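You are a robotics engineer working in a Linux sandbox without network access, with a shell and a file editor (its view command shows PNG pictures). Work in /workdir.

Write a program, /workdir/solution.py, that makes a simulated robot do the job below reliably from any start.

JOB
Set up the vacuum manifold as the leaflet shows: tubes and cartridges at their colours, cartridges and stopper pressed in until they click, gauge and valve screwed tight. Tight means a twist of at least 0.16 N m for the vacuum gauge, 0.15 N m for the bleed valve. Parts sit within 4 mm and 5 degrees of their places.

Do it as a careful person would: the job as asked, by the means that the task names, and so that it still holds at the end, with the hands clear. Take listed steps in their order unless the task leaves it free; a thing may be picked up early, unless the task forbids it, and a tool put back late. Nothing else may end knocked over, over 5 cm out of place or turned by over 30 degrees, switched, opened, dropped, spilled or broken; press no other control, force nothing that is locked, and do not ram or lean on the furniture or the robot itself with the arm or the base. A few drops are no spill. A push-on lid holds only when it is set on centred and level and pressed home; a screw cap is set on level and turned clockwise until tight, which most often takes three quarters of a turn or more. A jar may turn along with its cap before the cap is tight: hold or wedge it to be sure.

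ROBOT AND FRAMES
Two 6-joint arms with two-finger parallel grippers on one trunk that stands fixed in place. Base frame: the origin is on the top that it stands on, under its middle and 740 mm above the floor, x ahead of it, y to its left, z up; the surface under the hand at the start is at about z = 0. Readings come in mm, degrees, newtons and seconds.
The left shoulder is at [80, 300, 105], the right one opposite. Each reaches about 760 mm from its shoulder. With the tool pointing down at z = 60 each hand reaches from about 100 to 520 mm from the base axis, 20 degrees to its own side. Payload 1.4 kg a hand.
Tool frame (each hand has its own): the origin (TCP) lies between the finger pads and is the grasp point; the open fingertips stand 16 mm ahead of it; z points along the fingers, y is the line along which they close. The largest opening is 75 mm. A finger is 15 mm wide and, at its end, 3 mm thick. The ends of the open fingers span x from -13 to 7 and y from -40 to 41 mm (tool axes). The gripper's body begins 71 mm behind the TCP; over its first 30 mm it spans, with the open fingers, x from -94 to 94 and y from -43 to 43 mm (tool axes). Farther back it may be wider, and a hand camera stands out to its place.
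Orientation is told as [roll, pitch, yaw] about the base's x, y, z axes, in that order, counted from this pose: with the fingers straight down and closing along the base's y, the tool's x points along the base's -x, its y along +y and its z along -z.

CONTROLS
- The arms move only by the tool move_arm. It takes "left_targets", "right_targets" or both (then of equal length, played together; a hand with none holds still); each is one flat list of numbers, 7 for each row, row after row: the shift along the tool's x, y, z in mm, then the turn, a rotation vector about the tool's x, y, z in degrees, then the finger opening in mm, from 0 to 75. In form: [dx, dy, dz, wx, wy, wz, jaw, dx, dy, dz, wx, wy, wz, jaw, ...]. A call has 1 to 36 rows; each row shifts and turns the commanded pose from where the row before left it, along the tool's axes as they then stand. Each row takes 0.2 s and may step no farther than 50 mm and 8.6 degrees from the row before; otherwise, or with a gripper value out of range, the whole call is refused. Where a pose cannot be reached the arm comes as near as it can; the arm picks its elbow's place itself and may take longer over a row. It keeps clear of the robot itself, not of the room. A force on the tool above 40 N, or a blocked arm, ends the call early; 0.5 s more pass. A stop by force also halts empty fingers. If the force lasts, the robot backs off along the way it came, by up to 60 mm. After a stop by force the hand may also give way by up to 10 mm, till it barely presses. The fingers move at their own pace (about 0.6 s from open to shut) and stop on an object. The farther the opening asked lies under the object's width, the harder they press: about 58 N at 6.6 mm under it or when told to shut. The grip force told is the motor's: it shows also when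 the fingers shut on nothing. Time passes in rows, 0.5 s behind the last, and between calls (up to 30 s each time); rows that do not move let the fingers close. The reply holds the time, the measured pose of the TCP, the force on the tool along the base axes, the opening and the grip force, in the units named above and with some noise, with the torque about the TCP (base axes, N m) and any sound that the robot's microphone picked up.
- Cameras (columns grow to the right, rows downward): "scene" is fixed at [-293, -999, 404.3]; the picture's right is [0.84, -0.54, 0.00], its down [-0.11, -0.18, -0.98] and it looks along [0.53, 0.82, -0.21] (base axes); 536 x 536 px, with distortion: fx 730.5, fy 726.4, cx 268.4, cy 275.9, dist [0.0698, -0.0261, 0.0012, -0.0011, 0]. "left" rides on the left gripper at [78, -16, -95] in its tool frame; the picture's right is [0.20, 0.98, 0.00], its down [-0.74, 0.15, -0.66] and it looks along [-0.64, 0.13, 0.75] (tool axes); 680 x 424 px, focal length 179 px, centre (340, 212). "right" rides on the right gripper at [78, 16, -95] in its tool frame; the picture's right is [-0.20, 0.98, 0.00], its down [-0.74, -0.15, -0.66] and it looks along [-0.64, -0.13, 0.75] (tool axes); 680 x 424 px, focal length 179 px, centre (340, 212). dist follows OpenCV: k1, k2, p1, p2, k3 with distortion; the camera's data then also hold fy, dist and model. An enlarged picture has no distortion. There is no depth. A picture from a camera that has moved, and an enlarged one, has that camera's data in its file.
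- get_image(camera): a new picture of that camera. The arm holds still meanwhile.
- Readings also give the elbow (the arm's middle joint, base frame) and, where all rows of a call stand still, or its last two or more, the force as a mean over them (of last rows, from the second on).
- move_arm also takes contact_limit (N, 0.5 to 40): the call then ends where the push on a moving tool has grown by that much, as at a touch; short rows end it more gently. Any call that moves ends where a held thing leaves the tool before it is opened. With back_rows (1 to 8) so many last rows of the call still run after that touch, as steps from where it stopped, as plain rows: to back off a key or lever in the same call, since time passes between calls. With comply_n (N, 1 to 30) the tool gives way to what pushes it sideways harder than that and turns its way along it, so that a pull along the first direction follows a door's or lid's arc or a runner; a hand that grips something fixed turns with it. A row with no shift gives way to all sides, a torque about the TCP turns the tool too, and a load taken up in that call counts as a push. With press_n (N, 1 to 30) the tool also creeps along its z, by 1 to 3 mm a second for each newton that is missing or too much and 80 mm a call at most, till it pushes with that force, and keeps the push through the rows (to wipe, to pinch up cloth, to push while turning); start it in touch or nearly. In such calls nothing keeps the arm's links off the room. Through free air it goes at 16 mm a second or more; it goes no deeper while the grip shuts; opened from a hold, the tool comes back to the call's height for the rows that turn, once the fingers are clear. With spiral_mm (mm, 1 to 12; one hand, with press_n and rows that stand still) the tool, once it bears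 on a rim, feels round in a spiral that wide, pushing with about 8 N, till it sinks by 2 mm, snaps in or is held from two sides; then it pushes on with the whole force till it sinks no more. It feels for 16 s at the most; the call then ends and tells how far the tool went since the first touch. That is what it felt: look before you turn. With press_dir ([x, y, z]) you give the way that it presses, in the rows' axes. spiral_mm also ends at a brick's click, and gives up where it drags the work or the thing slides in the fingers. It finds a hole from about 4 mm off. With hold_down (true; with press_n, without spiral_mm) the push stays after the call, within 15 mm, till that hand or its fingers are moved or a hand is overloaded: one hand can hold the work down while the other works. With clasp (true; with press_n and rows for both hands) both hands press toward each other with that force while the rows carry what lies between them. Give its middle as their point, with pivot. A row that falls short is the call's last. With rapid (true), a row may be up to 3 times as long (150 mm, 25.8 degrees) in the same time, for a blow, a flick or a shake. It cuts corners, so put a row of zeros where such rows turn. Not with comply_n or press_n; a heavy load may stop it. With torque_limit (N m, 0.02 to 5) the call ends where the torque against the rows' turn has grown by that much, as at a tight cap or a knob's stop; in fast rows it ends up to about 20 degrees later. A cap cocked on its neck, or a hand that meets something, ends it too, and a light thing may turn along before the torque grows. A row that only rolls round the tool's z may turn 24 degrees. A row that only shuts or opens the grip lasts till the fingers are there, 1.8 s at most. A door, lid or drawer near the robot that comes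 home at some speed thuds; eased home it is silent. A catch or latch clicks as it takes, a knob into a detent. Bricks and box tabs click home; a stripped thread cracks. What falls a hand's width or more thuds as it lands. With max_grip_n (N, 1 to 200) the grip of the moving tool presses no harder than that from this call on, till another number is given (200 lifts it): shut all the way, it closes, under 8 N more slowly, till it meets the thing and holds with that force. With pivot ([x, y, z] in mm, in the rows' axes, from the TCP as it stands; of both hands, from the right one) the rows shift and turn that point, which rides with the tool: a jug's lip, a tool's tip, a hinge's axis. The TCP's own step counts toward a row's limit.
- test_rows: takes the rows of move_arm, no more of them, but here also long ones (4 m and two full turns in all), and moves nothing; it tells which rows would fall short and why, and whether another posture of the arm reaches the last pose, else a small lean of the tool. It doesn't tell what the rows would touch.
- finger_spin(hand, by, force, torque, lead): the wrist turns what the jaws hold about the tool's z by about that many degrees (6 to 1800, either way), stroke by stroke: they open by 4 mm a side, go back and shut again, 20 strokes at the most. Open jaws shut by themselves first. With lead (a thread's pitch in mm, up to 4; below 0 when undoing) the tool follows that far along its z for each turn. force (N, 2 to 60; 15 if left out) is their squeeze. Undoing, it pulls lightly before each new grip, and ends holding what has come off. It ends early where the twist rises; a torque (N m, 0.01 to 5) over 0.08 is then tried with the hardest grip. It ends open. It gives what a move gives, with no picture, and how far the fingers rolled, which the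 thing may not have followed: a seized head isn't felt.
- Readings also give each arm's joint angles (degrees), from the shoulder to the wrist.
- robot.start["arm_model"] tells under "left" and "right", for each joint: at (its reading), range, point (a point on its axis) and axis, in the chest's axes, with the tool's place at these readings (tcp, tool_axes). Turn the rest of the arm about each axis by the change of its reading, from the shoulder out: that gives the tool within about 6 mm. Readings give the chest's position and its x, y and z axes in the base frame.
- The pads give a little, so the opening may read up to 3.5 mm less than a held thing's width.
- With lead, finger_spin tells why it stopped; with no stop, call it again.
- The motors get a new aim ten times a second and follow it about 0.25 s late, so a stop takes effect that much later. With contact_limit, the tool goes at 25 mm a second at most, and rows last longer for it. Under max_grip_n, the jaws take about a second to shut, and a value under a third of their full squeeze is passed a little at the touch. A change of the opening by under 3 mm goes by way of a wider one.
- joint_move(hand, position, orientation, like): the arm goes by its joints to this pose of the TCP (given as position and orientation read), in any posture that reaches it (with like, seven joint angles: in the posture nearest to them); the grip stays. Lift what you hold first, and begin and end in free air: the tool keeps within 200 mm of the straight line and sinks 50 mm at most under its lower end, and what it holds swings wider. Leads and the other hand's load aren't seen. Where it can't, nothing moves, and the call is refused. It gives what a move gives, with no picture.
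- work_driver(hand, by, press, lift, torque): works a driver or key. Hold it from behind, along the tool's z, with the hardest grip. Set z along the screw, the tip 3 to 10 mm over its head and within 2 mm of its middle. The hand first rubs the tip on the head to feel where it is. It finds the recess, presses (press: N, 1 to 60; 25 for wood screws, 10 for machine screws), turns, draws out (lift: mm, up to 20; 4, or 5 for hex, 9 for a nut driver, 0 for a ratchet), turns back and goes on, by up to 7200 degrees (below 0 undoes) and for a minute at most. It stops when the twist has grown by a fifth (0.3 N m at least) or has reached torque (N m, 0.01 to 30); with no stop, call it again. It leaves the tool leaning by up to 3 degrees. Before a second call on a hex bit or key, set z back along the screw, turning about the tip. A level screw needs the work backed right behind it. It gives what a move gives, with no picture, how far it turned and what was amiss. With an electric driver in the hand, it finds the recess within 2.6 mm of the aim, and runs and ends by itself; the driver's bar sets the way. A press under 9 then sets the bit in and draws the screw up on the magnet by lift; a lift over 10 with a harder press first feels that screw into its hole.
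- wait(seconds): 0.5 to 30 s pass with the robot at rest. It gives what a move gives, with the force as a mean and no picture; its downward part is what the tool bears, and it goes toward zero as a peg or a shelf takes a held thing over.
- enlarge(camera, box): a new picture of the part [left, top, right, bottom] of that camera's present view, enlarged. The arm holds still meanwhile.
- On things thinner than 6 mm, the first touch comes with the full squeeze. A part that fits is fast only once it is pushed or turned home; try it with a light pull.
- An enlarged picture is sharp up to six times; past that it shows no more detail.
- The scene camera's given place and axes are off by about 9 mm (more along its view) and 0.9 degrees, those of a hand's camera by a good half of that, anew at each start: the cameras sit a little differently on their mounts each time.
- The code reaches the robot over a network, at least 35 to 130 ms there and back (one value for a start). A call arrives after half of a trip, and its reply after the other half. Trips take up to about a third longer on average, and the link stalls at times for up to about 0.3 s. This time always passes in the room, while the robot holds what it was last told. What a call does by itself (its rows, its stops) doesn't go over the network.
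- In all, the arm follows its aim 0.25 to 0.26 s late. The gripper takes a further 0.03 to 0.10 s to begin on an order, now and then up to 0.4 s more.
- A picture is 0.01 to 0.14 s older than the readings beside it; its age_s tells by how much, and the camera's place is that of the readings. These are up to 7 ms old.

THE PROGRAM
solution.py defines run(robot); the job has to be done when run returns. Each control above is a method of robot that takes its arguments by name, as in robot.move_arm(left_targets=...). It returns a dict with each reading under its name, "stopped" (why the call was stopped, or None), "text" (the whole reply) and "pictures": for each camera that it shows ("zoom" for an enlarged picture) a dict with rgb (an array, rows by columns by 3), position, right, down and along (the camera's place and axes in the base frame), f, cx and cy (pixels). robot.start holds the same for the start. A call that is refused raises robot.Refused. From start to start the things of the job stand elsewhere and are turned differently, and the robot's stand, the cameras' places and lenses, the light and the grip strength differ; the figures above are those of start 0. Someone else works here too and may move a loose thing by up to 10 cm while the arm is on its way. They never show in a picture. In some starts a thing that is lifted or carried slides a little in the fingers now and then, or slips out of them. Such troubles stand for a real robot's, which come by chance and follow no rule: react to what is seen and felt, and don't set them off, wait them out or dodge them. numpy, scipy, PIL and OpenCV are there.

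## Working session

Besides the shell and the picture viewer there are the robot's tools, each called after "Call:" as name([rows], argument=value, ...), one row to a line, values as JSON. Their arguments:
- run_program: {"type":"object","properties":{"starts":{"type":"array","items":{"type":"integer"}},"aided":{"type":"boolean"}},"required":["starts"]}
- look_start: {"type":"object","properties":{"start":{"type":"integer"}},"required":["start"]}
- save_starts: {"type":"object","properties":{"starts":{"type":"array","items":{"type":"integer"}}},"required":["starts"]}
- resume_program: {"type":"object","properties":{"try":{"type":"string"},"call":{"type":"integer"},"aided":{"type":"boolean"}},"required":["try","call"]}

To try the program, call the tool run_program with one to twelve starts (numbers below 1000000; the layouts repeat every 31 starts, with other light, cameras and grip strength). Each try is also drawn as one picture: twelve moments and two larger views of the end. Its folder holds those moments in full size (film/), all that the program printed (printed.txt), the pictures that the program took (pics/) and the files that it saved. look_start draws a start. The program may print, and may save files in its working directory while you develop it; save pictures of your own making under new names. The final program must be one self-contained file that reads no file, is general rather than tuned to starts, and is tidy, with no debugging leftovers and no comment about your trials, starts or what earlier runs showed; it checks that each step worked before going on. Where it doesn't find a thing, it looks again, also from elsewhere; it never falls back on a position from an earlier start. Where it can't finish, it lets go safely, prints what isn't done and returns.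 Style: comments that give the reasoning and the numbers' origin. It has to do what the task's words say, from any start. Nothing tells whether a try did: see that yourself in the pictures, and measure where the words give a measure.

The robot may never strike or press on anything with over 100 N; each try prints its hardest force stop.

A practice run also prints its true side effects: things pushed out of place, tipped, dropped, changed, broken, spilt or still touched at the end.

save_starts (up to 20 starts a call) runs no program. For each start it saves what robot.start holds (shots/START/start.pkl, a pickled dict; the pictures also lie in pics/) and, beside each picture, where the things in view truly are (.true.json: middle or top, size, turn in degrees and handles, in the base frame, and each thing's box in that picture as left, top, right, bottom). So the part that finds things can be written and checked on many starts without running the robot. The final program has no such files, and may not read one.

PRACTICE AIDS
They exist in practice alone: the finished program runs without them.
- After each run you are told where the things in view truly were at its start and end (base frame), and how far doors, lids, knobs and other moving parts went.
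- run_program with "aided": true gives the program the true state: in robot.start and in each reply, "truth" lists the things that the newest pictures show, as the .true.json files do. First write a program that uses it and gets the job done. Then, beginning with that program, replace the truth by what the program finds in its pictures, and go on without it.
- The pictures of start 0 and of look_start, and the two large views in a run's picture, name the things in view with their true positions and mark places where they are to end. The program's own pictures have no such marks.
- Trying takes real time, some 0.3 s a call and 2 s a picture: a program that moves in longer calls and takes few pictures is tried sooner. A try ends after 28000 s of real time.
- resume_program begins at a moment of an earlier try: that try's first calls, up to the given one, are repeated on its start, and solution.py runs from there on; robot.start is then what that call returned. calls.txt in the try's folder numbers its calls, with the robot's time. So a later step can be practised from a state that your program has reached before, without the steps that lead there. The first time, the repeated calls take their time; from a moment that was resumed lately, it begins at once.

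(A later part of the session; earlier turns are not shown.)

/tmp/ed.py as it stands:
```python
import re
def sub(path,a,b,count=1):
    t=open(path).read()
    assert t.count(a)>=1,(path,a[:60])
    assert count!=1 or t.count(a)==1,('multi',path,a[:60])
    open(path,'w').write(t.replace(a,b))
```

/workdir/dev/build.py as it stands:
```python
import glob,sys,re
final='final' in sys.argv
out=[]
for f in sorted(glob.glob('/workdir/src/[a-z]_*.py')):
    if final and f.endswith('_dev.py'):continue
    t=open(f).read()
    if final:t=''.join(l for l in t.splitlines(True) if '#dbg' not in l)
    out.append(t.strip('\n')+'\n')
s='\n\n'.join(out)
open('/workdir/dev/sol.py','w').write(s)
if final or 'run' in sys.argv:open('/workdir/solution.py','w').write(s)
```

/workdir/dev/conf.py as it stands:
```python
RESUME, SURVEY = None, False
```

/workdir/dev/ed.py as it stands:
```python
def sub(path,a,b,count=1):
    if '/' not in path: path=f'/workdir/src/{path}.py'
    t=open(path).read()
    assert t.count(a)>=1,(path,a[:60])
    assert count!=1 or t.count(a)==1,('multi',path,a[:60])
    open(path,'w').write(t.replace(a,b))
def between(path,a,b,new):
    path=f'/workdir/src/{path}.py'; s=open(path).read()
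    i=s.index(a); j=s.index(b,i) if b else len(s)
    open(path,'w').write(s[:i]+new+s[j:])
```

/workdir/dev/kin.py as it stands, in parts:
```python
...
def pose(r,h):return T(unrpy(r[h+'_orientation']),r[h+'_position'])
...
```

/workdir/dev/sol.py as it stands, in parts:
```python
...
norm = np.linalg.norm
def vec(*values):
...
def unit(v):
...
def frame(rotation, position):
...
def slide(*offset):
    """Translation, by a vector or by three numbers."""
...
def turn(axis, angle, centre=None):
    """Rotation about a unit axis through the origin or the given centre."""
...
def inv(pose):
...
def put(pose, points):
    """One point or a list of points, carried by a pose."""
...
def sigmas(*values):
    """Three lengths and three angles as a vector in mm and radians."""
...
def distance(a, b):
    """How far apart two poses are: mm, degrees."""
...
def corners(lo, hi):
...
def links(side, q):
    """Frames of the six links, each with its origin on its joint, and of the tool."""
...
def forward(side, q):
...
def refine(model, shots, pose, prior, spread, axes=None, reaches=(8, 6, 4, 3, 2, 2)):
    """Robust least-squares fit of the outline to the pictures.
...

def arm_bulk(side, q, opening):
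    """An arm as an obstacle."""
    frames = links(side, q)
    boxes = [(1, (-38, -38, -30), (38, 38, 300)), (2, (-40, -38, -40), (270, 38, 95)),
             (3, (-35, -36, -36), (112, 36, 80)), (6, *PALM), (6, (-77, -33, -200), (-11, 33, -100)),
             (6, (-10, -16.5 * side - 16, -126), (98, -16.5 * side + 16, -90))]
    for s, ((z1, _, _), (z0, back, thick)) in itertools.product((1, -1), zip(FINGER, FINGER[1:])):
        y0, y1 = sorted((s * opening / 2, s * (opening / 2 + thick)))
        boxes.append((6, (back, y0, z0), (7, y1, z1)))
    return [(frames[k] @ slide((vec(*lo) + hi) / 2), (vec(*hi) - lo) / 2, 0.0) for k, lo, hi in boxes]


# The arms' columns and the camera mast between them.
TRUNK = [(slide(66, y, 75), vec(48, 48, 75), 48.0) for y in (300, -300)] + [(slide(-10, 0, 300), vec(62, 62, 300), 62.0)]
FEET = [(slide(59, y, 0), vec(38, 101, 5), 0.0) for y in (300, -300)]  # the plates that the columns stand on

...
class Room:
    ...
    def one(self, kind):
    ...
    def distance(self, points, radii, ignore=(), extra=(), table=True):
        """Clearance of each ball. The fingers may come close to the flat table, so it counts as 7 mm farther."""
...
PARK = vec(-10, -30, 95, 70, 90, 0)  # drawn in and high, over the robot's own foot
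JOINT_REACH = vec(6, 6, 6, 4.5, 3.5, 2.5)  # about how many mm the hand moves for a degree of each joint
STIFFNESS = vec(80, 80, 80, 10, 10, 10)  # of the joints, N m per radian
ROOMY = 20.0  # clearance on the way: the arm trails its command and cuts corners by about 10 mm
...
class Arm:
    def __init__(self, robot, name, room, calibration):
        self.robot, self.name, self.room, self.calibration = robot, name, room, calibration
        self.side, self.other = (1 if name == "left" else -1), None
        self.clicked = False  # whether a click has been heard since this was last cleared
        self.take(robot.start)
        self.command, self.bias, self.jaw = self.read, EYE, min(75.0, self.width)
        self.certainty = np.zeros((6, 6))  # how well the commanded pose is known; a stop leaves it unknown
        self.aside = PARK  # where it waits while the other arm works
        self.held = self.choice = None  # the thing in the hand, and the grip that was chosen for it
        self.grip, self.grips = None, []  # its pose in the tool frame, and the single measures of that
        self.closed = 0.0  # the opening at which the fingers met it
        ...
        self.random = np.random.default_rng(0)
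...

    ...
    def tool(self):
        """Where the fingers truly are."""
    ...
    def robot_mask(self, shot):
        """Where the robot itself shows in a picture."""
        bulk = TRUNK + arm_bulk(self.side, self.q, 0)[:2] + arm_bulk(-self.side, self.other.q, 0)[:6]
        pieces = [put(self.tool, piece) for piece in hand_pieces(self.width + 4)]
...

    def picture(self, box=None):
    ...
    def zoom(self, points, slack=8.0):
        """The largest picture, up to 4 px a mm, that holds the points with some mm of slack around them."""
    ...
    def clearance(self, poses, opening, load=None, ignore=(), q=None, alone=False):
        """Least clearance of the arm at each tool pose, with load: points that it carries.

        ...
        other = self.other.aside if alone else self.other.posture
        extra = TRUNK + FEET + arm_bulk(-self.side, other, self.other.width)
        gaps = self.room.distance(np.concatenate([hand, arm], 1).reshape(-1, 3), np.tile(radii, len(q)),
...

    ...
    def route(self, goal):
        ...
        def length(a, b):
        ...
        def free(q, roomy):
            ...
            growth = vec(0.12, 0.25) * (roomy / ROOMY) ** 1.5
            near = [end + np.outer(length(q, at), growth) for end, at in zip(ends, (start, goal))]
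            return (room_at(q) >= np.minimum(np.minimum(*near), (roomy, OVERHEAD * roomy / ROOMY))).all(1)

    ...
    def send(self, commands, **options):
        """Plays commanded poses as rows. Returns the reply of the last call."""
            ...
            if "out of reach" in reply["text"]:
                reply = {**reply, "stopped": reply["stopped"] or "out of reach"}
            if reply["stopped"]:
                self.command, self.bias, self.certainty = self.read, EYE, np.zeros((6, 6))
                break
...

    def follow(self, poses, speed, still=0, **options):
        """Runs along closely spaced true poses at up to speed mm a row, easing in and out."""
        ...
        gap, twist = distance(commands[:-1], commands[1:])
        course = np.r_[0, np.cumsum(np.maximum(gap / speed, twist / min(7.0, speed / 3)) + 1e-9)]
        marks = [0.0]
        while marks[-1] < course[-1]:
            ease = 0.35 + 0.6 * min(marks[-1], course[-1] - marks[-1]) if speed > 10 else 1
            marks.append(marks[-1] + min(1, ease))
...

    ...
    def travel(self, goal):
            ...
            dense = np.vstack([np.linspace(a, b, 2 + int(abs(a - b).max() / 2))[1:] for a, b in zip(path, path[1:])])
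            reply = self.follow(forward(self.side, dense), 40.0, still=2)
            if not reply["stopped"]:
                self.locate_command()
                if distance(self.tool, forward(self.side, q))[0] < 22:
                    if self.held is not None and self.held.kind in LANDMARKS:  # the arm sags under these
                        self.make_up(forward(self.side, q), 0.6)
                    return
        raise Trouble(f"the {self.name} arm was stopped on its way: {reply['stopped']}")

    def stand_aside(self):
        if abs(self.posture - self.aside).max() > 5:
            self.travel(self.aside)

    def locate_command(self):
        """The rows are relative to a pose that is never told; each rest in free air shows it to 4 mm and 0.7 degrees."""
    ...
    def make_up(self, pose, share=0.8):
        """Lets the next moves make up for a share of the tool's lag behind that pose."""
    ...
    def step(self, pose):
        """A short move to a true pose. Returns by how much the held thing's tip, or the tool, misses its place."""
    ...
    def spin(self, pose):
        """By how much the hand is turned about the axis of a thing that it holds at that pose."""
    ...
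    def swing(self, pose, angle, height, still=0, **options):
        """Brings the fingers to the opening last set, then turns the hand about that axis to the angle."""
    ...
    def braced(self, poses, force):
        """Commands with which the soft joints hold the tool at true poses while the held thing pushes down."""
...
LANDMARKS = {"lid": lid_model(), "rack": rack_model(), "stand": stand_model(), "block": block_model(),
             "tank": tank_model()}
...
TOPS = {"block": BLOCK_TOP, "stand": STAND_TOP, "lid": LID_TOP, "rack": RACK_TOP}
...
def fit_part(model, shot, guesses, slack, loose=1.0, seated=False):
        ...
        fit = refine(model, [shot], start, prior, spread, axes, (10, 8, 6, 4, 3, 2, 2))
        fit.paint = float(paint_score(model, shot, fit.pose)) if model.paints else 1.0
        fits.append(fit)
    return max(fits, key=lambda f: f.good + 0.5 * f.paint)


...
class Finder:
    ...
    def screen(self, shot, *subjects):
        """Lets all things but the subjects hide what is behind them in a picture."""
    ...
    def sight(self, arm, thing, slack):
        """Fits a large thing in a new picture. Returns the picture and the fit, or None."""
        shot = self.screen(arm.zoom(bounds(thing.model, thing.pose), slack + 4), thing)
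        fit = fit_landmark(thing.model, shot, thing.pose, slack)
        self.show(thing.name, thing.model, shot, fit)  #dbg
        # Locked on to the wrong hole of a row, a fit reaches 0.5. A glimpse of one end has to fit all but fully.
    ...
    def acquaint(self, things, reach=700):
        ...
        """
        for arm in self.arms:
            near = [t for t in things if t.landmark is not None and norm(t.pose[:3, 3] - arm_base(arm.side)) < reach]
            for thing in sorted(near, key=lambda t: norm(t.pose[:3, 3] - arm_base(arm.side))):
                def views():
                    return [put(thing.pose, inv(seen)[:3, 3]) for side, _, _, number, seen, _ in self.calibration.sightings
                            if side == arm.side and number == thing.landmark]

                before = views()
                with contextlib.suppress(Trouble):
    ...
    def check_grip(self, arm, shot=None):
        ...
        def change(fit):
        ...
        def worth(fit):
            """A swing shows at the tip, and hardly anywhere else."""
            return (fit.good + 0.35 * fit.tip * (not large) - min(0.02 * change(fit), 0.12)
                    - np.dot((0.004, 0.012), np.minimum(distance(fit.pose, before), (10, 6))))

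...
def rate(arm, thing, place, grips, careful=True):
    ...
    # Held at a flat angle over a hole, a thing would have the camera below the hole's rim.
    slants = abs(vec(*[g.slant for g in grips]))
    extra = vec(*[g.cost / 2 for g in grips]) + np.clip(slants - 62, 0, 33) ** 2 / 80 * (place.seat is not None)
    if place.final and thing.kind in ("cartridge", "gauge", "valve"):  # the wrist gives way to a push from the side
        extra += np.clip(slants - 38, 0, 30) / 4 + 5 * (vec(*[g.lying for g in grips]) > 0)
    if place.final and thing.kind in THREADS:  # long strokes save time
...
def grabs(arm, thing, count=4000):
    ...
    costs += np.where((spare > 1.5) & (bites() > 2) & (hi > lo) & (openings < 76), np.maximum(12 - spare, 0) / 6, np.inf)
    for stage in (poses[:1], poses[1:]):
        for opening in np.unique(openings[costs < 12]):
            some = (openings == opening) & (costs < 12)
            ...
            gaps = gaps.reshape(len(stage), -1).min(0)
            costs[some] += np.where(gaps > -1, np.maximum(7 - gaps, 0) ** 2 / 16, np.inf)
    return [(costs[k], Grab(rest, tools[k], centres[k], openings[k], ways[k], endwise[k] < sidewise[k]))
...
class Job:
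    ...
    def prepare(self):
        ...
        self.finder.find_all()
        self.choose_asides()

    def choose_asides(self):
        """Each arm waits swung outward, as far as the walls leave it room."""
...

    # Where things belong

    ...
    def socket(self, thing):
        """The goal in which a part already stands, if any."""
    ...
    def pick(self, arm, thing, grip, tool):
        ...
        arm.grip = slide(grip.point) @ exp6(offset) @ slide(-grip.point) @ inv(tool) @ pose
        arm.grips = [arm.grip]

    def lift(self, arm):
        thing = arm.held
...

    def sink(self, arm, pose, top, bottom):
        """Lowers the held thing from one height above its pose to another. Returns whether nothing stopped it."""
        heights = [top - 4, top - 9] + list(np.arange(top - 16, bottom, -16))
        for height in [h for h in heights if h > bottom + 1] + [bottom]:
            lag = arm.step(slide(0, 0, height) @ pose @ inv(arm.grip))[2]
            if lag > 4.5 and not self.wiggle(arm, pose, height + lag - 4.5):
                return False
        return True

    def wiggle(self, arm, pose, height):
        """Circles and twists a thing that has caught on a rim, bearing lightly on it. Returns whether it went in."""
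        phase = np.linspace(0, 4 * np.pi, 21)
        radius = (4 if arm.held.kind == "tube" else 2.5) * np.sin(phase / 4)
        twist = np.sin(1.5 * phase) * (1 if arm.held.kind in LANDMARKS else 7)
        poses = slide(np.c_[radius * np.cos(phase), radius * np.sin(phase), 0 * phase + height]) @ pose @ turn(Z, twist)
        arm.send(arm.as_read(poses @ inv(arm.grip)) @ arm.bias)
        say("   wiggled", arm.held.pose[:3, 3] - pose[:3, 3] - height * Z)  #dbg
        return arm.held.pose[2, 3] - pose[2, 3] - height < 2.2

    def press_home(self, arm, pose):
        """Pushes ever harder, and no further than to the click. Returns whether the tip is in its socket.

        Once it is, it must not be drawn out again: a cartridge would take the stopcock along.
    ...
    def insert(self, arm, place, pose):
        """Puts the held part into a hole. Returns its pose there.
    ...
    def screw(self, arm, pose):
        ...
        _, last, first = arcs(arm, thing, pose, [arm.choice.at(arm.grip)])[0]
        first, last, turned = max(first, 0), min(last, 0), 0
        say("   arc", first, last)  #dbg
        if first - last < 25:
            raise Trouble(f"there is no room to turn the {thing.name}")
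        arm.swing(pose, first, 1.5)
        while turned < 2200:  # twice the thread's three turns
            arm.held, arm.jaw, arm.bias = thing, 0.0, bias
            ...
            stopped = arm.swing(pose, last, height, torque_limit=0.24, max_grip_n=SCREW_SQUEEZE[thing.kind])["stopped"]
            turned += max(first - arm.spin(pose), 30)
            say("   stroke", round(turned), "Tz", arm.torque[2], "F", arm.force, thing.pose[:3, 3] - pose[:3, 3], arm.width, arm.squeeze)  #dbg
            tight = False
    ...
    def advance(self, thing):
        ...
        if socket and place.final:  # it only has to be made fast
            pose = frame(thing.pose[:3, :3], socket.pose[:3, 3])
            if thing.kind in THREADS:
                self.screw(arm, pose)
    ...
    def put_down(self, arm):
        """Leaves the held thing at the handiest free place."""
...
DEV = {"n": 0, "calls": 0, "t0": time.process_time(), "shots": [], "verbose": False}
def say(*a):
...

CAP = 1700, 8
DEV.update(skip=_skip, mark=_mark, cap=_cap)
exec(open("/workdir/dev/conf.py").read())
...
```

```bash
cd /workdir; cat /tmp/w/t4.py; grep -h -o "[^.]*other arm[^.]*\." runs/028_start10/calls.txt | sort | uniq -c | head; grep -n "other arm" runs/028_start10/say.txt | head -5 | cut -c1-400; cat src/y_dev.py
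```

```text
import sys; sys.path.insert(0,'/workdir/dev')
from off import *
import re,os
for path in sorted(glob.glob('/workdir/runs/02*/say.txt')):
    run=path.split('/')[-2]
    ev=[(int(re.match(r'\[(\d+)\]',l)[1]),re.search(r'would meet ([^;]*);',l)[1]) for l in open(path) if 'would meet' in l]
    if not ev: continue
    M=moves(run); last=-99
    for n,what in ev:
        if n-last<8: last=n; continue
        last=n
        m=[m for m in M if m['call']==n][0]; o=[x for x in M if x['call']<n and x['side']!=m['side']][-1]
        print(run,n,what,m['side'],'q',m['q'].round(0),'cmdq',inverse(m['side'],m['command']).round(0),'tool',m['read'][:3,3].round(0),'other',o['q'].round(0))
1206:[1092]    [1742s r ] F [ 0.8 -8.9 -3.6] T [0.04, -0.03, 0.03] e [ 22.8   0.3 -17.3] [-0.2 -0.  -0. ] w 24.3 right hand out of reach, approached as far as the arm can: row 3 (row 3: the arm would meet the other arm; short by 9.0 mm and 0.0 degrees)
1214:[1095]    [1750s r ] F [ 0.9 -3.1 -2.5] T [0.02, -0.03, 0.02] e [-81.9 233.3 170.2] [-52.9 -62.7  66.1] w 24.3 right hand out of reach, approached as far as the arm can: row 2 (row 2: the arm would meet the other arm; short by 6.0 mm and 2.0 degrees)
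1215:[1096]    [1752s r ] F [ 0.3 -3.  -3.4] T [0.03, -0.06, 0.01] e [-82.5 233.9 170.8] [-51.8 -62.3  66.1] w 24.3 right hand out of reach, approached as far as the arm can: row 2 (row 2: the arm would meet the other arm; short by 4.0 mm and 4.0 degrees)
1216:[1097]    [1754s r ] F [ 0.1 -1.6 -1.5] T [0.01, -0.07, 0.02] e [-82.5 233.9 171. ] [-51.8 -62.3  66.1] w 24.3 right hand out of reach, approached as far as the arm can: row 1 (row 1: the arm would meet the other arm; short by 14.0 mm and 1.0 degrees)
1218:[1098]    [1755s r ] F [ 0.5 -0.7 -2.3] T [0.04, -0.05, -0.02] e [ 14.7   1.2 -13.2] [-0.1 -0.1 -0.1] w 24.3 right hand out of reach, approached as far as the arm can: row 1 (row 1: the arm would meet the other arm; short by 4.0 mm and 0.0 degrees)
import pickle, time, os, sys
np.set_printoptions(precision=1, suppress=True, linewidth=200)
DEV = {"n": 0, "calls": 0, "t0": time.process_time(), "shots": [], "verbose": False}


def say(*a):
    with open("say.txt", "a") as f:
        print(f"[{DEV['calls']}]", *a, file=f)


def _log(self, shot, picture):
    DEV["n"] += 1
    shot.number = DEV["n"]
    os.makedirs("log", exist_ok=True)
    meta = {k: v for k, v in picture.items() if k != "rgb"}
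    pickle.dump(dict(meta=meta, side=shot.side, q=shot.q, cam=shot.cam, gains=shot.gains, screens=shot.screens, eye=self.eye, tool=self.tool,
                     width=self.width, other=self.other.q, truth=DEV.get("truth"), png=cv2.imencode(".png", picture["rgb"])[1]), open(f"log/{shot.number:04d}.pkl", "wb"))


def _note(self, reply, options):
    DEV["last"] = reply
    with open("moves.pkl", "ab") as f:
        pickle.dump(dict(call=DEV["calls"], side=self.side, command=self.command, read=self.read, q=self.q, force=self.force, torque=self.torque,
                         options=options, stopped=reply["stopped"], held=self.held and self.held.kind, width=self.width), f)
    if reply["stopped"] or DEV["verbose"] or "reach" in reply["text"] or "heard" in reply["text"]:
        keep = [l for l in reply["text"].split("\n") if not l.startswith(("left_", "right_", "chest", "time", "left joints", "right joints"))]
        e = log6(frame(np.eye(3), -self.command[:3, 3]) @ self.read @ inv(frame(self.command[:3, :3], np.zeros(3))))
        say(f"   [{reply['time']:.0f}s {self.name[0]} {' '.join(k[:5] + str(v) for k, v in options.items() if k != 'press_dir')}] F", self.force, "T", self.torque.round(2).tolist(), "e", e[:3], np.degrees(e[3:]), "w", self.width, " | ".join(keep)[:300])


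def _show(self, name, model, shot, fit):
    im = np.ascontiguousarray(shot.rgb[..., ::-1])
    points, uv, normals = outline(model, shot, fit.pose)
    if len(points):
        e, g = snap(shot.layer(model.layer), uv, normals, 2)
        for p, a, b in zip(uv, e, g):
            cv2.circle(im, tuple((p * 16).round().astype(int).tolist()), 14, (0, 255, 0) if abs(a) < 1 and b > model.faint else (0, 0, 255), -1, cv2.LINE_AA, 4)
    text = f"{shot.number} {name} g{fit.good:.2f} n{fit.count} p{getattr(fit, 'paint', 0):.2f}"
    cv2.putText(im, text, (4, 20), 0, .7, (0, 255, 255), 2)
    os.makedirs("fit", exist_ok=True)
    cv2.imwrite(f"fit/{shot.number:04d}_{''.join(c for c in name if c.isalnum())}.jpg", im)
    say("  fit", text, fit.pose[:3, 3])


Arm.log, Arm.note, Finder.show = _log, _note, _show


WALL = {}


class Counted:
    def __init__(self, robot):
        self.robot, self.start, self.Refused = robot, robot.start, robot.Refused

    def __getattr__(self, name):
        def call(**kw):
            DEV["calls"] += 1
            t = time.time()
            try:
                reply = getattr(self.robot, name)(**kw)
                DEV["truth"] = reply.get("truth")
                return reply
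            finally:
                w = WALL.setdefault(name, [0, 0.0, 0])
                w[0] += 1; w[1] += time.time() - t; w[2] += len(kw.get("left_targets", kw.get("right_targets", []))) // 7
        return call


def dump(job, name, loud=True, light=False):
    robots = [a.robot for a in job.arms]
    keep = job.finder.overview
    clutter = job.room.clutter
    if light: job.finder.overview, job.room.clutter = [], None
    for a in job.arms:
        a.robot = None
    for s in job.finder.overview:
        s.cache.clear()
    import copyreg, io
    class P(pickle.Pickler):
        def reducer_override(self, o):
            if type(o).__name__ in CLASSES and not isinstance(o, type):
                return (str, (type(o).__name__,), None) if False else (_blank, (type(o).__name__,), o.__dict__)
            return NotImplemented
        def persistent_id(self, o):
            return "blank" if o is _blank else MODELS.get(id(o))
    with open(f"{name}.pkl", "wb") as f:
        P(f).dump((job, DEV["calls"], DEV["n"]))
    for a, r in zip(job.arms, robots):
        a.robot = r
    job.finder.overview, job.room.clutter = keep, clutter
    say('CHECKPOINT', name)
    if loud: print(f"CHECKPOINT {name} call {DEV['calls']} cpu {time.process_time() - DEV['t0']:.0f}", {k: (v[0], round(v[1]), v[2]) for k, v in WALL.items()} if name == "end" else "")


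def _blank(name):
    return object.__new__(globals()[name])


CLASSES = ("Job", "Arm", "Finder", "Room", "Thing", "Calibration", "Shot", "Fit", "Model", "Grip", "Grab", "Place")
MODELS = {**{id(m): f"L{k}" for k, m in LANDMARKS.items()}, **{id(m): f"P{k}" for k, (m, _) in PARTS.items()}}


def load(path):
    table = {"blank": _blank, **{f"L{k}": m for k, m in LANDMARKS.items()}, **{f"P{k}": m for k, (m, _) in PARTS.items()}}
    class U(pickle.Unpickler):
        def persistent_load(self, key):
            return table[key]
    out = U(open(path, "rb")).load()
    job = out[0]
    if job.room.clutter is None: job.room.fill_clutter()
    job.__dict__.setdefault("goes", collections.Counter()); job.__dict__.setdefault("presses", collections.Counter())
    for a in job.arms:
        for k, v in dict(certainty=np.zeros((6, 6)), clicked=False, choice=None, closed=0, squeeze=0, grips=[]).items(): a.__dict__.setdefault(k, v)
    for s in job.finder.overview:
        s.__dict__.setdefault("known", False); s.__dict__.setdefault("pale", 1.0)
    for t in job.room.things:
        t.__dict__.setdefault("fresh", False); t.__dict__.setdefault("tried", [])
    return out
```

```bash
cd /workdir; sed -n 1,220p src/a_geo.py | grep -n "^def \|^[A-Z_]* =" ; sed -n 95,220p src/a_geo.py
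```

```text
26:EYE = np.eye(4)
30:def vec(*values):
34:def unit(v):
38:def frame(rotation, position):
44:def slide(*offset):
49:def turn(axis, angle, centre=None):
56:def inv(pose):
61:def put(pose, points):
69:def exp6(x):
74:def log6(pose):
78:def adjoint(pose):
86:def sigmas(*values):
91:def angle_between(a, b):
95:def wrap(angle):
99:def heading(v):
103:def upright(x, y, z, yaw):
107:def levelled(pose, z):
112:def align(a, b):
117:def between(a, b, count):
124:def distance(a, b):
130:def corners(lo, hi):
134:def hull(points):
139:def hidden(points, eye, solids, shrink=0.25):
154:JOINT_LOW = vec(-148, -88, 2, -88, 2, -118)
155:JOINT_HIGH = vec(173, 118, 175, 88, 178, 118)
157:FLANGE_TO_TOOL = slide(166.3, 0, -43.96) @ turn(Y, 90)
158:TOOL_DOWN = turn(Y, 180)
161:def arm_base(side):
165:def joint_axes(side):
170:def links(side, q):
180:def forward(side, q):
184:def inverse(side, pose):
204:def margin(q):
216:def nominal_camera(side):
def wrap(angle):
    return (angle + 180) % 360 - 180


def heading(v):
    return math.degrees(math.atan2(v[1], v[0]))


def upright(x, y, z, yaw):
    return slide(x, y, z) @ turn(Z, yaw)


def levelled(pose, z):
    """The upright pose at height z that is nearest to the given one."""
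    return upright(pose[0, 3], pose[1, 3], z, heading(pose[:3, 0]))


def align(a, b):
    """The smallest rotation that takes direction a to direction b."""
    return turn(unit(np.cross(a, b)), angle_between(a, b))


def between(a, b, count):
    """Poses on the straight way from a (left out) to b."""
    t = np.arange(1, count + 1)[:, None] / count
    spin = Rotation.from_rotvec(t * log6(inv(a) @ b)[3:]).as_matrix()
    return frame(a[:3, :3] @ spin, a[:3, 3] + t * (b[:3, 3] - a[:3, 3]))


def distance(a, b):
    """How far apart two poses are: mm, degrees."""
    x = log6(inv(a) @ b)
    return norm(x[..., :3], axis=-1), np.degrees(norm(x[..., 3:], axis=-1))


def corners(lo, hi):
    return np.array(list(itertools.product(*zip(lo, hi))), float)


def hull(points):
    """Outward planes (normal, offset) of the convex hull."""
    return np.unique(ConvexHull(points).equations.round(5), axis=0)


def hidden(points, eye, solids, shrink=0.25):
    """Which points have one of the convex solids between them and the eye."""
    out = np.zeros(len(points), bool)
    for planes in solids:
        a = points @ planes[:, :3].T + planes[:, 3] + shrink
        b = (eye - points) @ planes[:, :3].T
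        t = -a / np.where(abs(b) < 1e-9, 1e-9, b)
        out |= np.maximum(np.where(b < 0, t, 0).max(1), 0) < np.minimum(np.where(b >= 0, t, 1).min(1), 1)
    return out


# ---------------------------------------------------------------------------------------------
# Arm kinematics. Link lengths and joint ranges are those of the robot's arm_model.
# side is +1 for the left arm and -1 for the right, which is its mirror image.

JOINT_LOW = vec(-148, -88, 2, -88, 2, -118)
JOINT_HIGH = vec(173, 118, 175, 88, 178, 118)
UPPER_ARM, FOREARM, FOREARM_RISE, WRIST = 264.0, 245.0, 60.0, 74.0
FLANGE_TO_TOOL = slide(166.3, 0, -43.96) @ turn(Y, 90)
TOOL_DOWN = turn(Y, 180)


def arm_base(side):
    return vec(60, 300 * side, 105)


def joint_axes(side):
    """Each joint's axis in the frame of the link that it moves."""
    return [-side * Z, Y, Y, Y, side * Z, -side * X]


def links(side, q):
    """Frames of the six links, each with its origin on its joint, and of the tool."""
    offsets = [arm_base(side), (20, 0, 0), (0, 0, UPPER_ARM), (FOREARM, 0, FOREARM_RISE), (WRIST, 0, 0), (0, 0, 0)]
    angles = np.moveaxis(q - vec(0, 0, 90, 0, 90, 0), -1, 0)
    frames = [EYE]
    for offset, axis, angle in zip(offsets, joint_axes(side), angles):
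        frames.append(frames[-1] @ slide(offset) @ turn(axis, angle))
    return frames[1:] + [frames[-1] @ FLANGE_TO_TOOL]


def forward(side, q):
    return links(side, q)[6]


def inverse(side, pose):
    """Joint angles (elbow up) for a tool pose; NaN beyond the arm's length."""
    flange = pose @ inv(FLANGE_TO_TOOL)
    w = flange[..., :3, 3] - arm_base(side)
    swing = np.arctan2(w[..., 1], w[..., 0])
    r = turn(Z, -np.degrees(swing)) @ flange
    pitch = np.arctan2(-r[..., 2, 0], r[..., 0, 0])
    pitch = np.where(pitch < -2, pitch + 2 * np.pi, pitch)
    out = np.hypot(w[..., 0], w[..., 1]) - 20 - WRIST * np.cos(pitch)
    up = w[..., 2] + WRIST * np.sin(pitch)
    length = math.hypot(FOREARM, FOREARM_RISE)
    cosine = (out ** 2 + up ** 2 - UPPER_ARM ** 2 - length ** 2) / (2 * UPPER_ARM * length)
    bend = np.arccos(np.where(abs(cosine) <= 1, cosine, np.nan))
    shoulder = np.arctan2(out, up) - np.arctan2(length * np.sin(bend), UPPER_ARM + length * np.cos(bend))
    elbow = bend + math.atan2(FOREARM_RISE, FOREARM)
    return np.degrees(np.stack([-side * swing, shoulder, elbow, pitch - shoulder - elbow + np.pi / 2,
                                side * np.arcsin(np.clip(r[..., 1, 0], -1, 1)) + np.pi / 2,
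                                -side * np.arctan2(-r[..., 1, 2], r[..., 1, 1])], -1))


def margin(q):
    """Degrees to the nearest joint limit.

    The elbow also keeps off its stretched position (13.8), and the wrist off the first joint's axis.
    """
    low = np.maximum(JOINT_LOW, vec(-148, -88, 22, -88, 12, -118))
    high = np.minimum(JOINT_HIGH, vec(173, 118, 175, 88, 168, 118))
    a, b, c = np.radians(np.moveaxis(np.cumsum(q[..., 1:4], -1), -1, 0))
    out = 20 + UPPER_ARM * np.sin(a) + FOREARM * np.sin(b) - FOREARM_RISE * np.cos(b) + WRIST * np.sin(c)
    return np.nan_to_num(np.minimum(np.minimum(q - low, high - q).min(-1), (out - 55) / 3), nan=-99)


def nominal_camera(side):
    """Pose of the hand's camera in the tool frame, from the robot's description."""
    u, _, v = np.linalg.svd(np.array([[0.203 * side, 0.9792, 0], [-0.7384, 0.153 * side, -0.6568],
                                      [-0.6432, 0.1332 * side, 0.7541]]).T)
    return frame(u @ v, (78.3, -16.3 * side, -94.7))
```

```bash
cd /workdir; cp -r src src_028; cat > /tmp/w/e1.py <<'EOF'
import sys; sys.path.insert(0,'/workdir/dev')
from ed import *
# 1 screw
sub('j_job','''        first, last, turned = max(first, 0), min(last, 0), 0
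''','''        first, last, turned, start = max(first, 0), min(last, 0), 0, 0
''')
sub('j_job','''        arm.swing(pose, first, 1.5)
        while turned''','''        while turned''')
sub('j_job','''            turned += max(first - arm.spin(pose), 30)
''','''            turned, start = turned + max(start - arm.spin(pose), 30), first
''')
# 2 pick
sub('j_job','''        arm.grips = [arm.grip]

    def lift''','''        arm.grips, thing.pose = [arm.grip], arm.tool @ arm.grip

    def lift''')
sub('j_job','''            pose = frame(thing.pose[:3, :3], socket.pose[:3, 3])
''','''            pose = socket.pose @ turn(Z, arm.spin(socket.pose))
''')
# 3 arm-arm
sub('e_room','''def arm_bulk(side, q, opening):
    """An arm as an obstacle."""
    frames = links(side, q)
    boxes = [(1, (-38, -38, -30), (38, 38, 300)), (2, (-40, -38, -40), (270, 38, 95)),
''','''def arm_bulk(side, q, opening, berth=0):
    """An arm as an obstacle, with so much more around its upper arm and elbow."""
    frames, half = links(side, q), 38 + berth
    boxes = [(1, (-half, -half, 70), (half, half, 262 + half)), (1, (-38, -38, -30), (38, 38, 70)),
             (2, (-40, -38, -40), (270, 38, 95)),
''')
sub('f_arm','arm_bulk(self.side, self.q, 0)[:2] + arm_bulk(-self.side, self.other.q, 0)[:6]','arm_bulk(self.side, self.q, 0)[:3] + arm_bulk(-self.side, self.other.q, 0)[:7]')
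sub('f_arm','arm_bulk(-self.side, other, self.other.width)','arm_bulk(-self.side, other, self.other.width, BERTH)')
sub('f_arm','''JOINT_REACH =''','''ASIDES = PARK + np.outer((-35, -50, -20, -65, 0, 25), (1, 0, 0, 0, 0, 0))  # the same, swung outward; the best first
BERTH = 30.0  # the robot itself keeps a hand about so far from the other arm's elbow
JOINT_REACH =''')
sub('f_arm','''        self.clicked = False  # whether''','''        self.crowded = False  # whether the other arm has been in its way
        self.clicked = False  # whether''')
sub('f_arm','''                reply = {**reply, "stopped": reply["stopped"] or "out of reach"}
''','''                reply = {**reply, "stopped": reply["stopped"] or "out of reach"}
                self.crowded = "other arm" in reply["text"]
''')
sub('f_arm','''    def stand_aside(self):
''','''    def choose_aside(self):
        """Chooses where to wait: clear of the walls and, if it has been in the other's way, farthest from that hand."""
        worth = np.minimum(self.clearance(forward(self.side, ASIDES), 75), ROOMY + 10)
        if self.other.crowded:
            worth += norm(links(self.side, ASIDES)[2][:, :3, 3] - self.other.tool[:3, 3], axis=1) / 10
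        self.aside, self.other.crowded = ASIDES[worth.argmax()], False

    def stand_aside(self):
''')
between('j_job','''        self.choose_asides()
''','''    # Where things belong''','''        for arm in self.arms:
            arm.choose_aside()

''')
sub('j_job','''            try:
                for arm in self.arms:
                    if arm.held is not None:
                        self.put_down(arm)
''','''            try:
                for arm in self.arms:
                    if arm.crowded:
                        arm.other.choose_aside()
                        arm.other.stand_aside()
                    if arm.held is not None:
                        self.put_down(arm)
''')
# 4 trunk
sub('e_room','''TRUNK = [(slide(66, y, 75), vec(48, 48, 75), 48.0) for y in (300, -300)] + [(slide(-10, 0, 300), vec(62, 62, 300), 62.0)]
''','''TRUNK = [(slide(66, y, z), vec(*half), radius) for y in (300, -300)
         for z, half, radius in ((75, (48, 48, 75), 48.0), (100, (58, 56, 60), 25.0))]
TRUNK.append((slide(-10, 0, 300), vec(62, 62, 300), 62.0))
''')
# 5 slants
sub('h_plan','''    slants = abs(vec(*[g.slant for g in grips]))
    extra = vec(*[g.cost / 2 for g in grips]) + np.clip(slants - 62, 0, 33) ** 2 / 80 * (place.seat is not None)
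''','''    slants = vec(*[g.slant for g in grips])
    flat = np.interp(slants, (-95, -62, 55, 62, 68, 75), (14, 0, 0, 3, 8, 25))
    extra = vec(*[g.cost / 2 for g in grips]) + flat * (place.seat is not None and place.seat.kind != "tank")
''')
sub('h_plan','np.clip(slants - 38, 0, 30) / 4','np.clip(abs(slants) - 38, 0, 30) / 4')
sub('g_find','''        """Fits a large thing in a new picture. Returns the picture and the fit, or None."""
''','''        """Fits a large thing in a new picture. Returns the picture and the fit, or None."""
        if (arm.tool @ arm.eye)[2, 3] < thing.pose[2, 3] + TOPS.get(thing.kind, 0) + 25:  # its top is seen edge-on
            return None
''')
# 6 worth
sub('g_find','''            return (fit.good + 0.35 * fit.tip * (not large) - min(0.02 * change(fit), 0.12)
''','''            return (fit.good * min(fit.count / 100, 1) + 0.35 * fit.tip * (not large) - min(0.02 * change(fit), 0.12)
''')
# 7 gauge paint
sub('g_find','if model.paints else 1.0\n        fits','if model.paints else 0.65\n        fits')
# 8 travel
sub('f_arm','''            near = [end + np.outer(length(q, at), growth) for end, at in zip(ends, (start, goal))]
''','''            near = [np.maximum(end + length(q, at)[:, None] * growth, np.minimum(end + length(q, at)[:, None] / 3, 3.5))
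                    for end, at in zip(ends, (start, goal))]
''')
sub('f_arm','twist / min(7.0, speed / 3)','twist / np.minimum(7.0, speed / 3)')
sub('f_arm','if speed > 10 else 1','if np.max(speed) > 10 else 1')
sub('f_arm','''            reply = self.follow(forward(self.side, dense), 40.0, still=2)
            if not reply["stopped"]:
                self.locate_command()
                if distance(self.tool, forward(self.side, q))[0] < 22:
                    if self.held is not None and self.held.kind in LANDMARKS:  # the arm sags under these
                        self.make_up(forward(self.side, q), 0.6)
                    return
''','''            poses = forward(self.side, dense)
            # The faster it goes, the more it cuts corners.
            gaps = ndimage.minimum_filter1d(self.clearance(poses, self.width, self.load, q=dense), 5)
            reply = self.follow(poses, np.clip(2 * gaps, 8, 40), still=2)
            if reply["stopped"] and (reply["stopped"] != "out of reach" or self.crowded):
                break
            if not reply["stopped"]:
                self.locate_command()
                if distance(self.tool, poses[-1])[0] < 22:
                    if self.held is not None and self.held.kind in LANDMARKS:  # the arm sags under these
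                        self.make_up(poses[-1], 0.6)
                    return
''')
sub('h_plan','''    for stage in (poses[:1], poses[1:]):
''','''    for stage, least in ((poses[:1], -1), (poses[3:], -1), (poses[1:3], 4)):
''')
sub('h_plan','''            costs[some] += np.where(gaps > -1, np.maximum(7 - gaps, 0) ** 2 / 16, np.inf)''','''            costs[some] += np.where(gaps > least, np.maximum(7 - gaps, 0) ** 2 / 16, np.inf)''')
# 10 wiggle
between('j_job','''    def sink(self''','''    def press_home''','''    def sink(self, arm, pose, top, bottom):
        """Lowers the held thing from one height above its pose to another. Returns whether nothing stopped it."""
        heights = [top - 4, top - 9] + list(np.arange(top - 16, bottom, -16))
        for height in [h for h in heights if h > bottom + 1] + [bottom]:
            lag = arm.step(slide(0, 0, height) @ pose @ inv(arm.grip))[2]
            if lag > 4.5: DEV["contact"](self, arm, pose)  #dbg
            if lag > 4.5 and not self.wiggle(arm, pose, height + lag):
                DEV["contact"](self, arm, pose)  #dbg
                return False
        return True

    def wiggle(self, arm, pose, height):
        """Circles and twists a thing that has caught on a rim, bearing lightly on it. Returns whether it went in."""
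        phase = np.linspace(0, 4 * np.pi, 21)
        radius = (4 if arm.held.kind == "tube" else 2.5) * np.sin(phase / 4)
        twist = np.sin(1.5 * phase) * (1 if arm.held.kind in LANDMARKS else 7)
        poses = slide(np.c_[radius * np.cos(phase), radius * np.sin(phase), 0 * phase + height - 1]) @ pose @ turn(Z, twist)
        arm.send(arm.braced(poses @ inv(arm.grip), 2.5))
        say("   wiggled", arm.held.pose[:3, 3] - pose[:3, 3] - height * Z)  #dbg
        return arm.held.pose[2, 3] - pose[2, 3] < height - 2.2

''')
sub('z_dev','''CAP = 1700, 8
DEV.update(''','''def _contact(job, arm, pose):
    thing = arm.held
    if thing.kind in LANDMARKS: return
    seat = job.room.one("lid")
    shot = arm.zoom(np.vstack([put(thing.pose, corners((-14, -14, -4), (14, 14, 20)))]), 2)
    job.finder.screen(shot, thing, seat)
    job.finder.show("contact " + thing.name, thing.model, shot, refine(thing.model, [shot], thing.pose, thing.pose, sigmas(.01, .01, .01, .01, .01, .01), reaches=(2,)))
    say("   contact at", thing.pose[:3, 3] - pose[:3, 3], "toward", unit(((arm.tool @ arm.eye)[:3, 3] - thing.pose[:3, 3]) * (1, 1, 0)).round(2).tolist(), "tilt", thing.pose[:2, 2] * 57.3)


CAP = 1800, 12
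DEV.update(contact=_contact, ''')
sub('y_dev','clicked=False, choice','clicked=False, crowded=False, choice')
EOF
python3 /tmp/w/e1.py && python3 dev/build.py && grep -n "CHECKPOINT" runs/028_start15/say.txt | head -20; grep -n "gauge\|BLOCK\|wiggled\|step\|aim ch" runs/028_start15/say.txt | sed -n '/plan gauge/,$p' | head -90 | cut -c1-200
```

```text
137:[249] CHECKPOINT found
173:[284] CHECKPOINT rack
211:[315] CHECKPOINT c315
249:[346] CHECKPOINT c346
287:[377] CHECKPOINT c377
325:[408] CHECKPOINT c408
363:[439] CHECKPOINT tube
390:[464] CHECKPOINT lid
534:[574] CHECKPOINT c574
598:[636] CHECKPOINT c636
633:[664] CHECKPOINT c664
653:[677] CHECKPOINT c677
673:[690] CHECKPOINT c690
692:[703] CHECKPOINT c703
711:[716] CHECKPOINT c716
730:[729] CHECKPOINT c729
749:[742] CHECKPOINT c742
768:[755] CHECKPOINT c755
769:[755] CHECKPOINT end
391:[464] plan gauge 0.8 hops 1 left slant 30.0 w 42 51.0 first 0.4
394:[467]   fit 223 gauge g0.93 n283 p1.00 [249.1 323.1  14.7]
396:[468]       step [ 0.3 -1.4  0. ]
397:[469]       step [ 1.  -0.4  0.1]
398:[470]       step [-0.5 -0.5 -0.2]
399:[471]       step [-0.1 -0.3  0.5]
400:[472]       step [-0.2  0.7  0. ]
402:[475]   fit 224 held gauge g0.95 n282 p0.00 [250.5 321.1  37.8]
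404:[477]   fit 225 held gauge g0.90 n281 p0.00 [301.2 632.3 145.7]
408:[479]       step [ 0.6 -1.1 -2. ]
409:[480]       step [-0.6 -1.5  1.1]
410:[481]   fit 227 held gauge g0.92 n283 p0.00 [298.  629.9 141.5]
413:[481]    aim changed [-0.2  0.4 -0.2]
414:[482]       step [-0.3 -0.1 -1.7]
415:[483]       step [-0.7 -0.   1.2]
416:[484]       step [-1.2  0.3  0.8]
417:[485]       step [-0.3  0.6  3.1]
418:[486]       step [-0.2  0.7  6.7]
419:[487]    wiggled [4.8 4.7 5.3]
420:[487]    BLOCKED
421:[489]       step [ 0.  -2.8 -1.6]
422:[490]       step [ 0.5 -0.8  0.6]
423:[491]   fit 228 held gauge g0.92 n284 p0.00 [298.6 631.3 141. ]
426:[491]    aim changed [ 0.   0.5 -0.1]
427:[492]       step [-0.5 -0.7  1.5]
428:[493]       step [-0.5 -0.  -0.8]
429:[494]       step [-0.2  0.1  0.8]
430:[495]       step [0.1 0.3 3.3]
431:[496]       step [-0.1  0.5  6.6]
432:[497]    wiggled [4.8 5.3 5.3]
433:[497]    BLOCKED
434:[499]       step [ 1.1 -2.3 -2.2]
435:[500]       step [ 0.3 -0.4 -0.8]
436:[501]   fit 229 held gauge g0.91 n284 p0.00 [298.7 632.  139.2]
439:[501]    aim changed [-0.3  0.8  0.3]
440:[502]       step [ 0.5 -1.   1.5]
441:[503]       step [-0.9 -0.4 -0.2]
442:[504]       step [-0.5  0.6  1.2]
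443:[505]       step [-0.2  1.1  3. ]
444:[506]       step [-0.1  1.3  6.6]
445:[507]    wiggled [4.2 4.6 5.4]
446:[507]    BLOCKED
447:[509]       step [ 1.1 -2.4 -2.1]
448:[510]       step [-1.1 -1.3  0.5]
449:[511]   fit 230 held gauge g0.94 n284 p0.00 [297.2 631.8 141. ]
452:[511]    aim changed [-0.3  0.7  0.3]
453:[512]       step [-0.4 -0.7  0.4]
454:[513]       step [0.1 0.4 0.8]
455:[514]       step [-0.5  1.   0.8]
456:[515]       step [0.1 1.4 2.8]
457:[516]       step [0.3 1.3 6.2]
458:[517]    wiggled [5.  5.  5.1]
459:[517]    BLOCKED
460:[519]       step [ 0.3 -2.4 -3.2]
461:[520]       step [-0.9 -0.5  1.1]
462:[521]   fit 231 held gauge g0.86 n282 p0.00 [297.2 633.4 142.1]
465:[521]    aim changed [-0.8  0.8 -0.3]
466:[522]       step [ 0.4 -0.   0.4]
467:[523]       step [-0.   0.7  1.2]
468:[524]       step [-0.7 -0.3  0.1]
469:[525]       step [-0.3  0.2  2.6]
470:[526]       step [-0.3  0.5  6.4]
471:[527]    wiggled [4.8 3.9 5.3]
472:[527]    BLOCKED
473:[529]       step [ 1.1 -3.1 -2. ]
474:[530]       step [-0.9 -1.4  0.3]
475:[531]   fit 232 held gauge g0.92 n284 p0.00 [296.  632.9 140.6]
478:[531]    aim changed [-0.7  0.8 -0.3]
479:[532]       step [-0.3  0.1  0.5]
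480:[533]       step [-0.3  0.5  1.3]
481:[534]       step [-0.2  0.5  0.4]
482:[535]       step [0.2 0.7 3. ]
483:[536]       step [0.3 1.  6.4]
484:[537]    wiggled [5.7 4.5 5.2]
485:[537]    BLOCKED
486:[539]       step [ 1.1 -2.7 -2.6]
487:[540]       step [-0.1 -0.7  0.5]
488:[541]   fit 233 held gauge g0.86 n283 p0.00 [296.4 634.7 141. ]
491:[541]    aim changed [-0.6  1.  -0.3]
492:[542]       step [-0.3  1.   1. ]
493:[543]       step [-0.6 -0.5 -0.3]
494:[544]       step [-1.  -1.1  1.1]
495:[545]       step [-0.7 -0.5  3.5]
496:[546]       step [-0.2 -0.6  7. ]
497:[547]    wiggled [4.8 3.3 5.2]
498:[547]    BLOCKED
499:[549]       step [ 1.6 -2.7 -1.8]
500:[550]       step [-0.3 -0.8 -0.3]
501:[551]   fit 234 held gauge g0.91 n283 p0.00 [295.1 635.3 139.5]
504:[551]    aim changed [-0.5  1.   0.3]
```

```bash
cd /workdir; echo 'RESUME, SURVEY, CAP = "/workdir/runs/028_start15/lid.pkl", False, (520, 0)' > dev/conf.py; python3 dev/build.py run
```

```text
(no output)
```

Call:
resume_program(try="028_start15", call=464, aided=true)

```text
start 15: the program ran to its end; ended at 654 s after 2 calls; force stops 0; side effects: none; picture: runs/029_start15/film.png
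truly, at the start (base frame, mm): collection rack middle [103.0, 644.0, 53.0], turned -42.0 degrees; manifold lid middle [383.0, 911.0, 22.0], turned -16.0 degrees; red collection tube middle [399.0, 282.0, 54.0], turned -90.0 degrees; stopcock middle [177.0, 409.0, 6.0], turned 110.0 degrees; yellow collection tube middle [399.0, 194.0, 54.0], turned -90.0 degrees; stopcock middle [219.0, 97.0, 6.0], turned -17.0 degrees; green collection tube middle [400.0, 370.0, 54.0], turned -90.0 degrees; stopcock middle [563.0, 272.0, 6.0], turned 167.0 degrees; blue collection tube middle [399.0, 238.0, 54.0], turned -90.0 degrees; stopcock middle [1.0, 465.0, 6.0], turned -133.0 degrees; purple collection tube middle [400.0, 326.0, 54.0], turned -90.0 degrees; stopcock middle [138.0, 309.0, 6.0], turned -164.0 degrees; red cartridge middle [313.0, 220.0, 9.0], turned 6.0 degrees; yellow cartridge middle [314.0, 375.0, 9.0], turned 152.0 degrees; green cartridge middle [323.0, 112.0, 9.0], turned -73.0 degrees; blue cartridge middle [285.0, 354.0, 9.0], turned -2.0 degrees
truly, at the end (base frame, mm): collection rack middle [278.0, 559.0, 61.0], turned -90.0 degrees; manifold lid middle [277.0, 559.0, 138.0], turned -90.0 degrees; red collection tube middle [260.0, 644.0, 61.0], turned -39.0 degrees; stopcock middle [177.0, 409.0, 6.0], turned 110.0 degrees; yellow collection tube middle [260.0, 609.0, 61.0], turned -40.0 degrees; stopcock middle [219.0, 97.0, 6.0], turned -17.0 degrees; green collection tube middle [260.0, 575.0, 61.0], turned -80.0 degrees; stopcock middle [563.0, 272.0, 6.0], turned 167.0 degrees; blue collection tube middle [259.0, 542.0, 61.0], turned 80.0 degrees; stopcock middle [1.0, 465.0, 6.0], turned -133.0 degrees; purple collection tube middle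 [260.0, 507.0, 61.0], turned -40.0 degrees; stopcock middle [138.0, 309.0, 6.0], turned -164.0 degrees; red cartridge middle [313.0, 220.0, 9.0], turned 6.0 degrees; yellow cartridge middle [314.0, 375.0, 9.0], turned 152.0 degrees; green cartridge middle [323.0, 112.0, 9.0], turned -73.0 degrees; blue cartridge middle [285.0, 354.0, 9.0], turned -2.0 degrees
Traceback (most recent call last):
  File "solution.py", line 3137, in run
    job.assemble()
    ~~~~~~~~~~~~^^
  File "solution.py", line 2930, in assemble
    self.complete(kinds)
    ~~~~~~~~~~~~~^^^^^^^
  File "solution.py", line 2899, in complete
    DEV["cap"](self)  #dbg
    ~~~~~~~~~~^^^^^^
  File "solution.py", line 3106, in _cap
    troubles = open("say.txt").read().count("TROUBLE")
               ~~~~^^^^^^^^^^^
FileNotFoundError: [Errno 2] No such file or directory: 'say.txt'
CHECKPOINT end call 464 cpu 0 {}
not done: ['purple cartridge', 'gauge', 'valve', 'stopcock', 'red cartridge', 'green cartridge', 'stopcock', 'stopcock', 'blue cartridge', 'yellow cartridge', 'stopcock', 'stopper', 'stopcock'] rss 185
```

```bash
cd /workdir; sed -i 's/troubles = open("say.txt").read()/troubles = open("say.txt", "a+"); troubles.seek(0); troubles = troubles.read()/' src/z_dev.py; python3 dev/build.py run
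```

```text
(no output)
```

Call:
resume_program(try="028_start15", call=464, aided=true)

```text
start 15: the program ran to its end; ended at 904 s after 109 calls; force stops 0; side effects: none; picture: runs/030_start15/film.png
truly, at the start (base frame, mm): collection rack middle [103.0, 644.0, 53.0], turned -42.0 degrees; manifold lid middle [383.0, 911.0, 22.0], turned -16.0 degrees; red collection tube middle [399.0, 282.0, 54.0], turned -90.0 degrees; stopcock middle [177.0, 409.0, 6.0], turned 110.0 degrees; yellow collection tube middle [399.0, 194.0, 54.0], turned -90.0 degrees; stopcock middle [219.0, 97.0, 6.0], turned -17.0 degrees; green collection tube middle [400.0, 370.0, 54.0], turned -90.0 degrees; stopcock middle [563.0, 272.0, 6.0], turned 167.0 degrees; blue collection tube middle [399.0, 238.0, 54.0], turned -90.0 degrees; stopcock middle [1.0, 465.0, 6.0], turned -133.0 degrees; purple collection tube middle [400.0, 326.0, 54.0], turned -90.0 degrees; stopcock middle [138.0, 309.0, 6.0], turned -164.0 degrees; red cartridge middle [313.0, 220.0, 9.0], turned 6.0 degrees; yellow cartridge middle [314.0, 375.0, 9.0], turned 152.0 degrees; green cartridge middle [323.0, 112.0, 9.0], turned -73.0 degrees; blue cartridge middle [285.0, 354.0, 9.0], turned -2.0 degrees
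truly, at the end (base frame, mm): collection rack middle [278.0, 559.0, 61.0], turned -90.0 degrees; manifold lid middle [277.0, 560.0, 138.0], turned -91.0 degrees; stopcock middle [177.0, 409.0, 6.0], turned 110.0 degrees; stopcock middle [219.0, 97.0, 6.0], turned -17.0 degrees; stopcock middle [563.0, 272.0, 6.0], turned 167.0 degrees; stopcock middle [1.0, 465.0, 6.0], turned -133.0 degrees; stopcock middle [138.0, 309.0, 6.0], turned -164.0 degrees; red cartridge middle [313.0, 220.0, 9.0], turned 6.0 degrees; yellow cartridge middle [314.0, 375.0, 9.0], turned 152.0 degrees; blue cartridge middle [285.0, 354.0, 9.0], turned -2.0 degrees; purple cartridge middle [351.0, 282.0, 42.0], turned 90.0 degrees; port stopper middle [201.0, 158.0, 27.0], turned 161.0 degrees; vacuum gauge middle [302.0, 636.0, 150.0], turned 139.0 degrees; bleed valve middle [300.0, 484.0, 153.0], turned 90.0 degrees; narrow tube adapter middle [187.0, -580.0, 45.0], turned -90.0 degrees; glass chamber middle [277.0, 560.0, 61.0], turned -90.0 degrees
stopped: dev cap: 570 calls, 0 troubles
CHECKPOINT end call 570 cpu 6 {'move_arm': (90, 321, 862), 'enlarge': (16, 17, 0)}
not done: ['purple cartridge', 'stopcock', 'red cartridge', 'green cartridge', 'stopcock', 'stopcock', 'blue cartridge', 'yellow cartridge', 'stopcock', 'stopper', 'stopcock'] rss 194
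```

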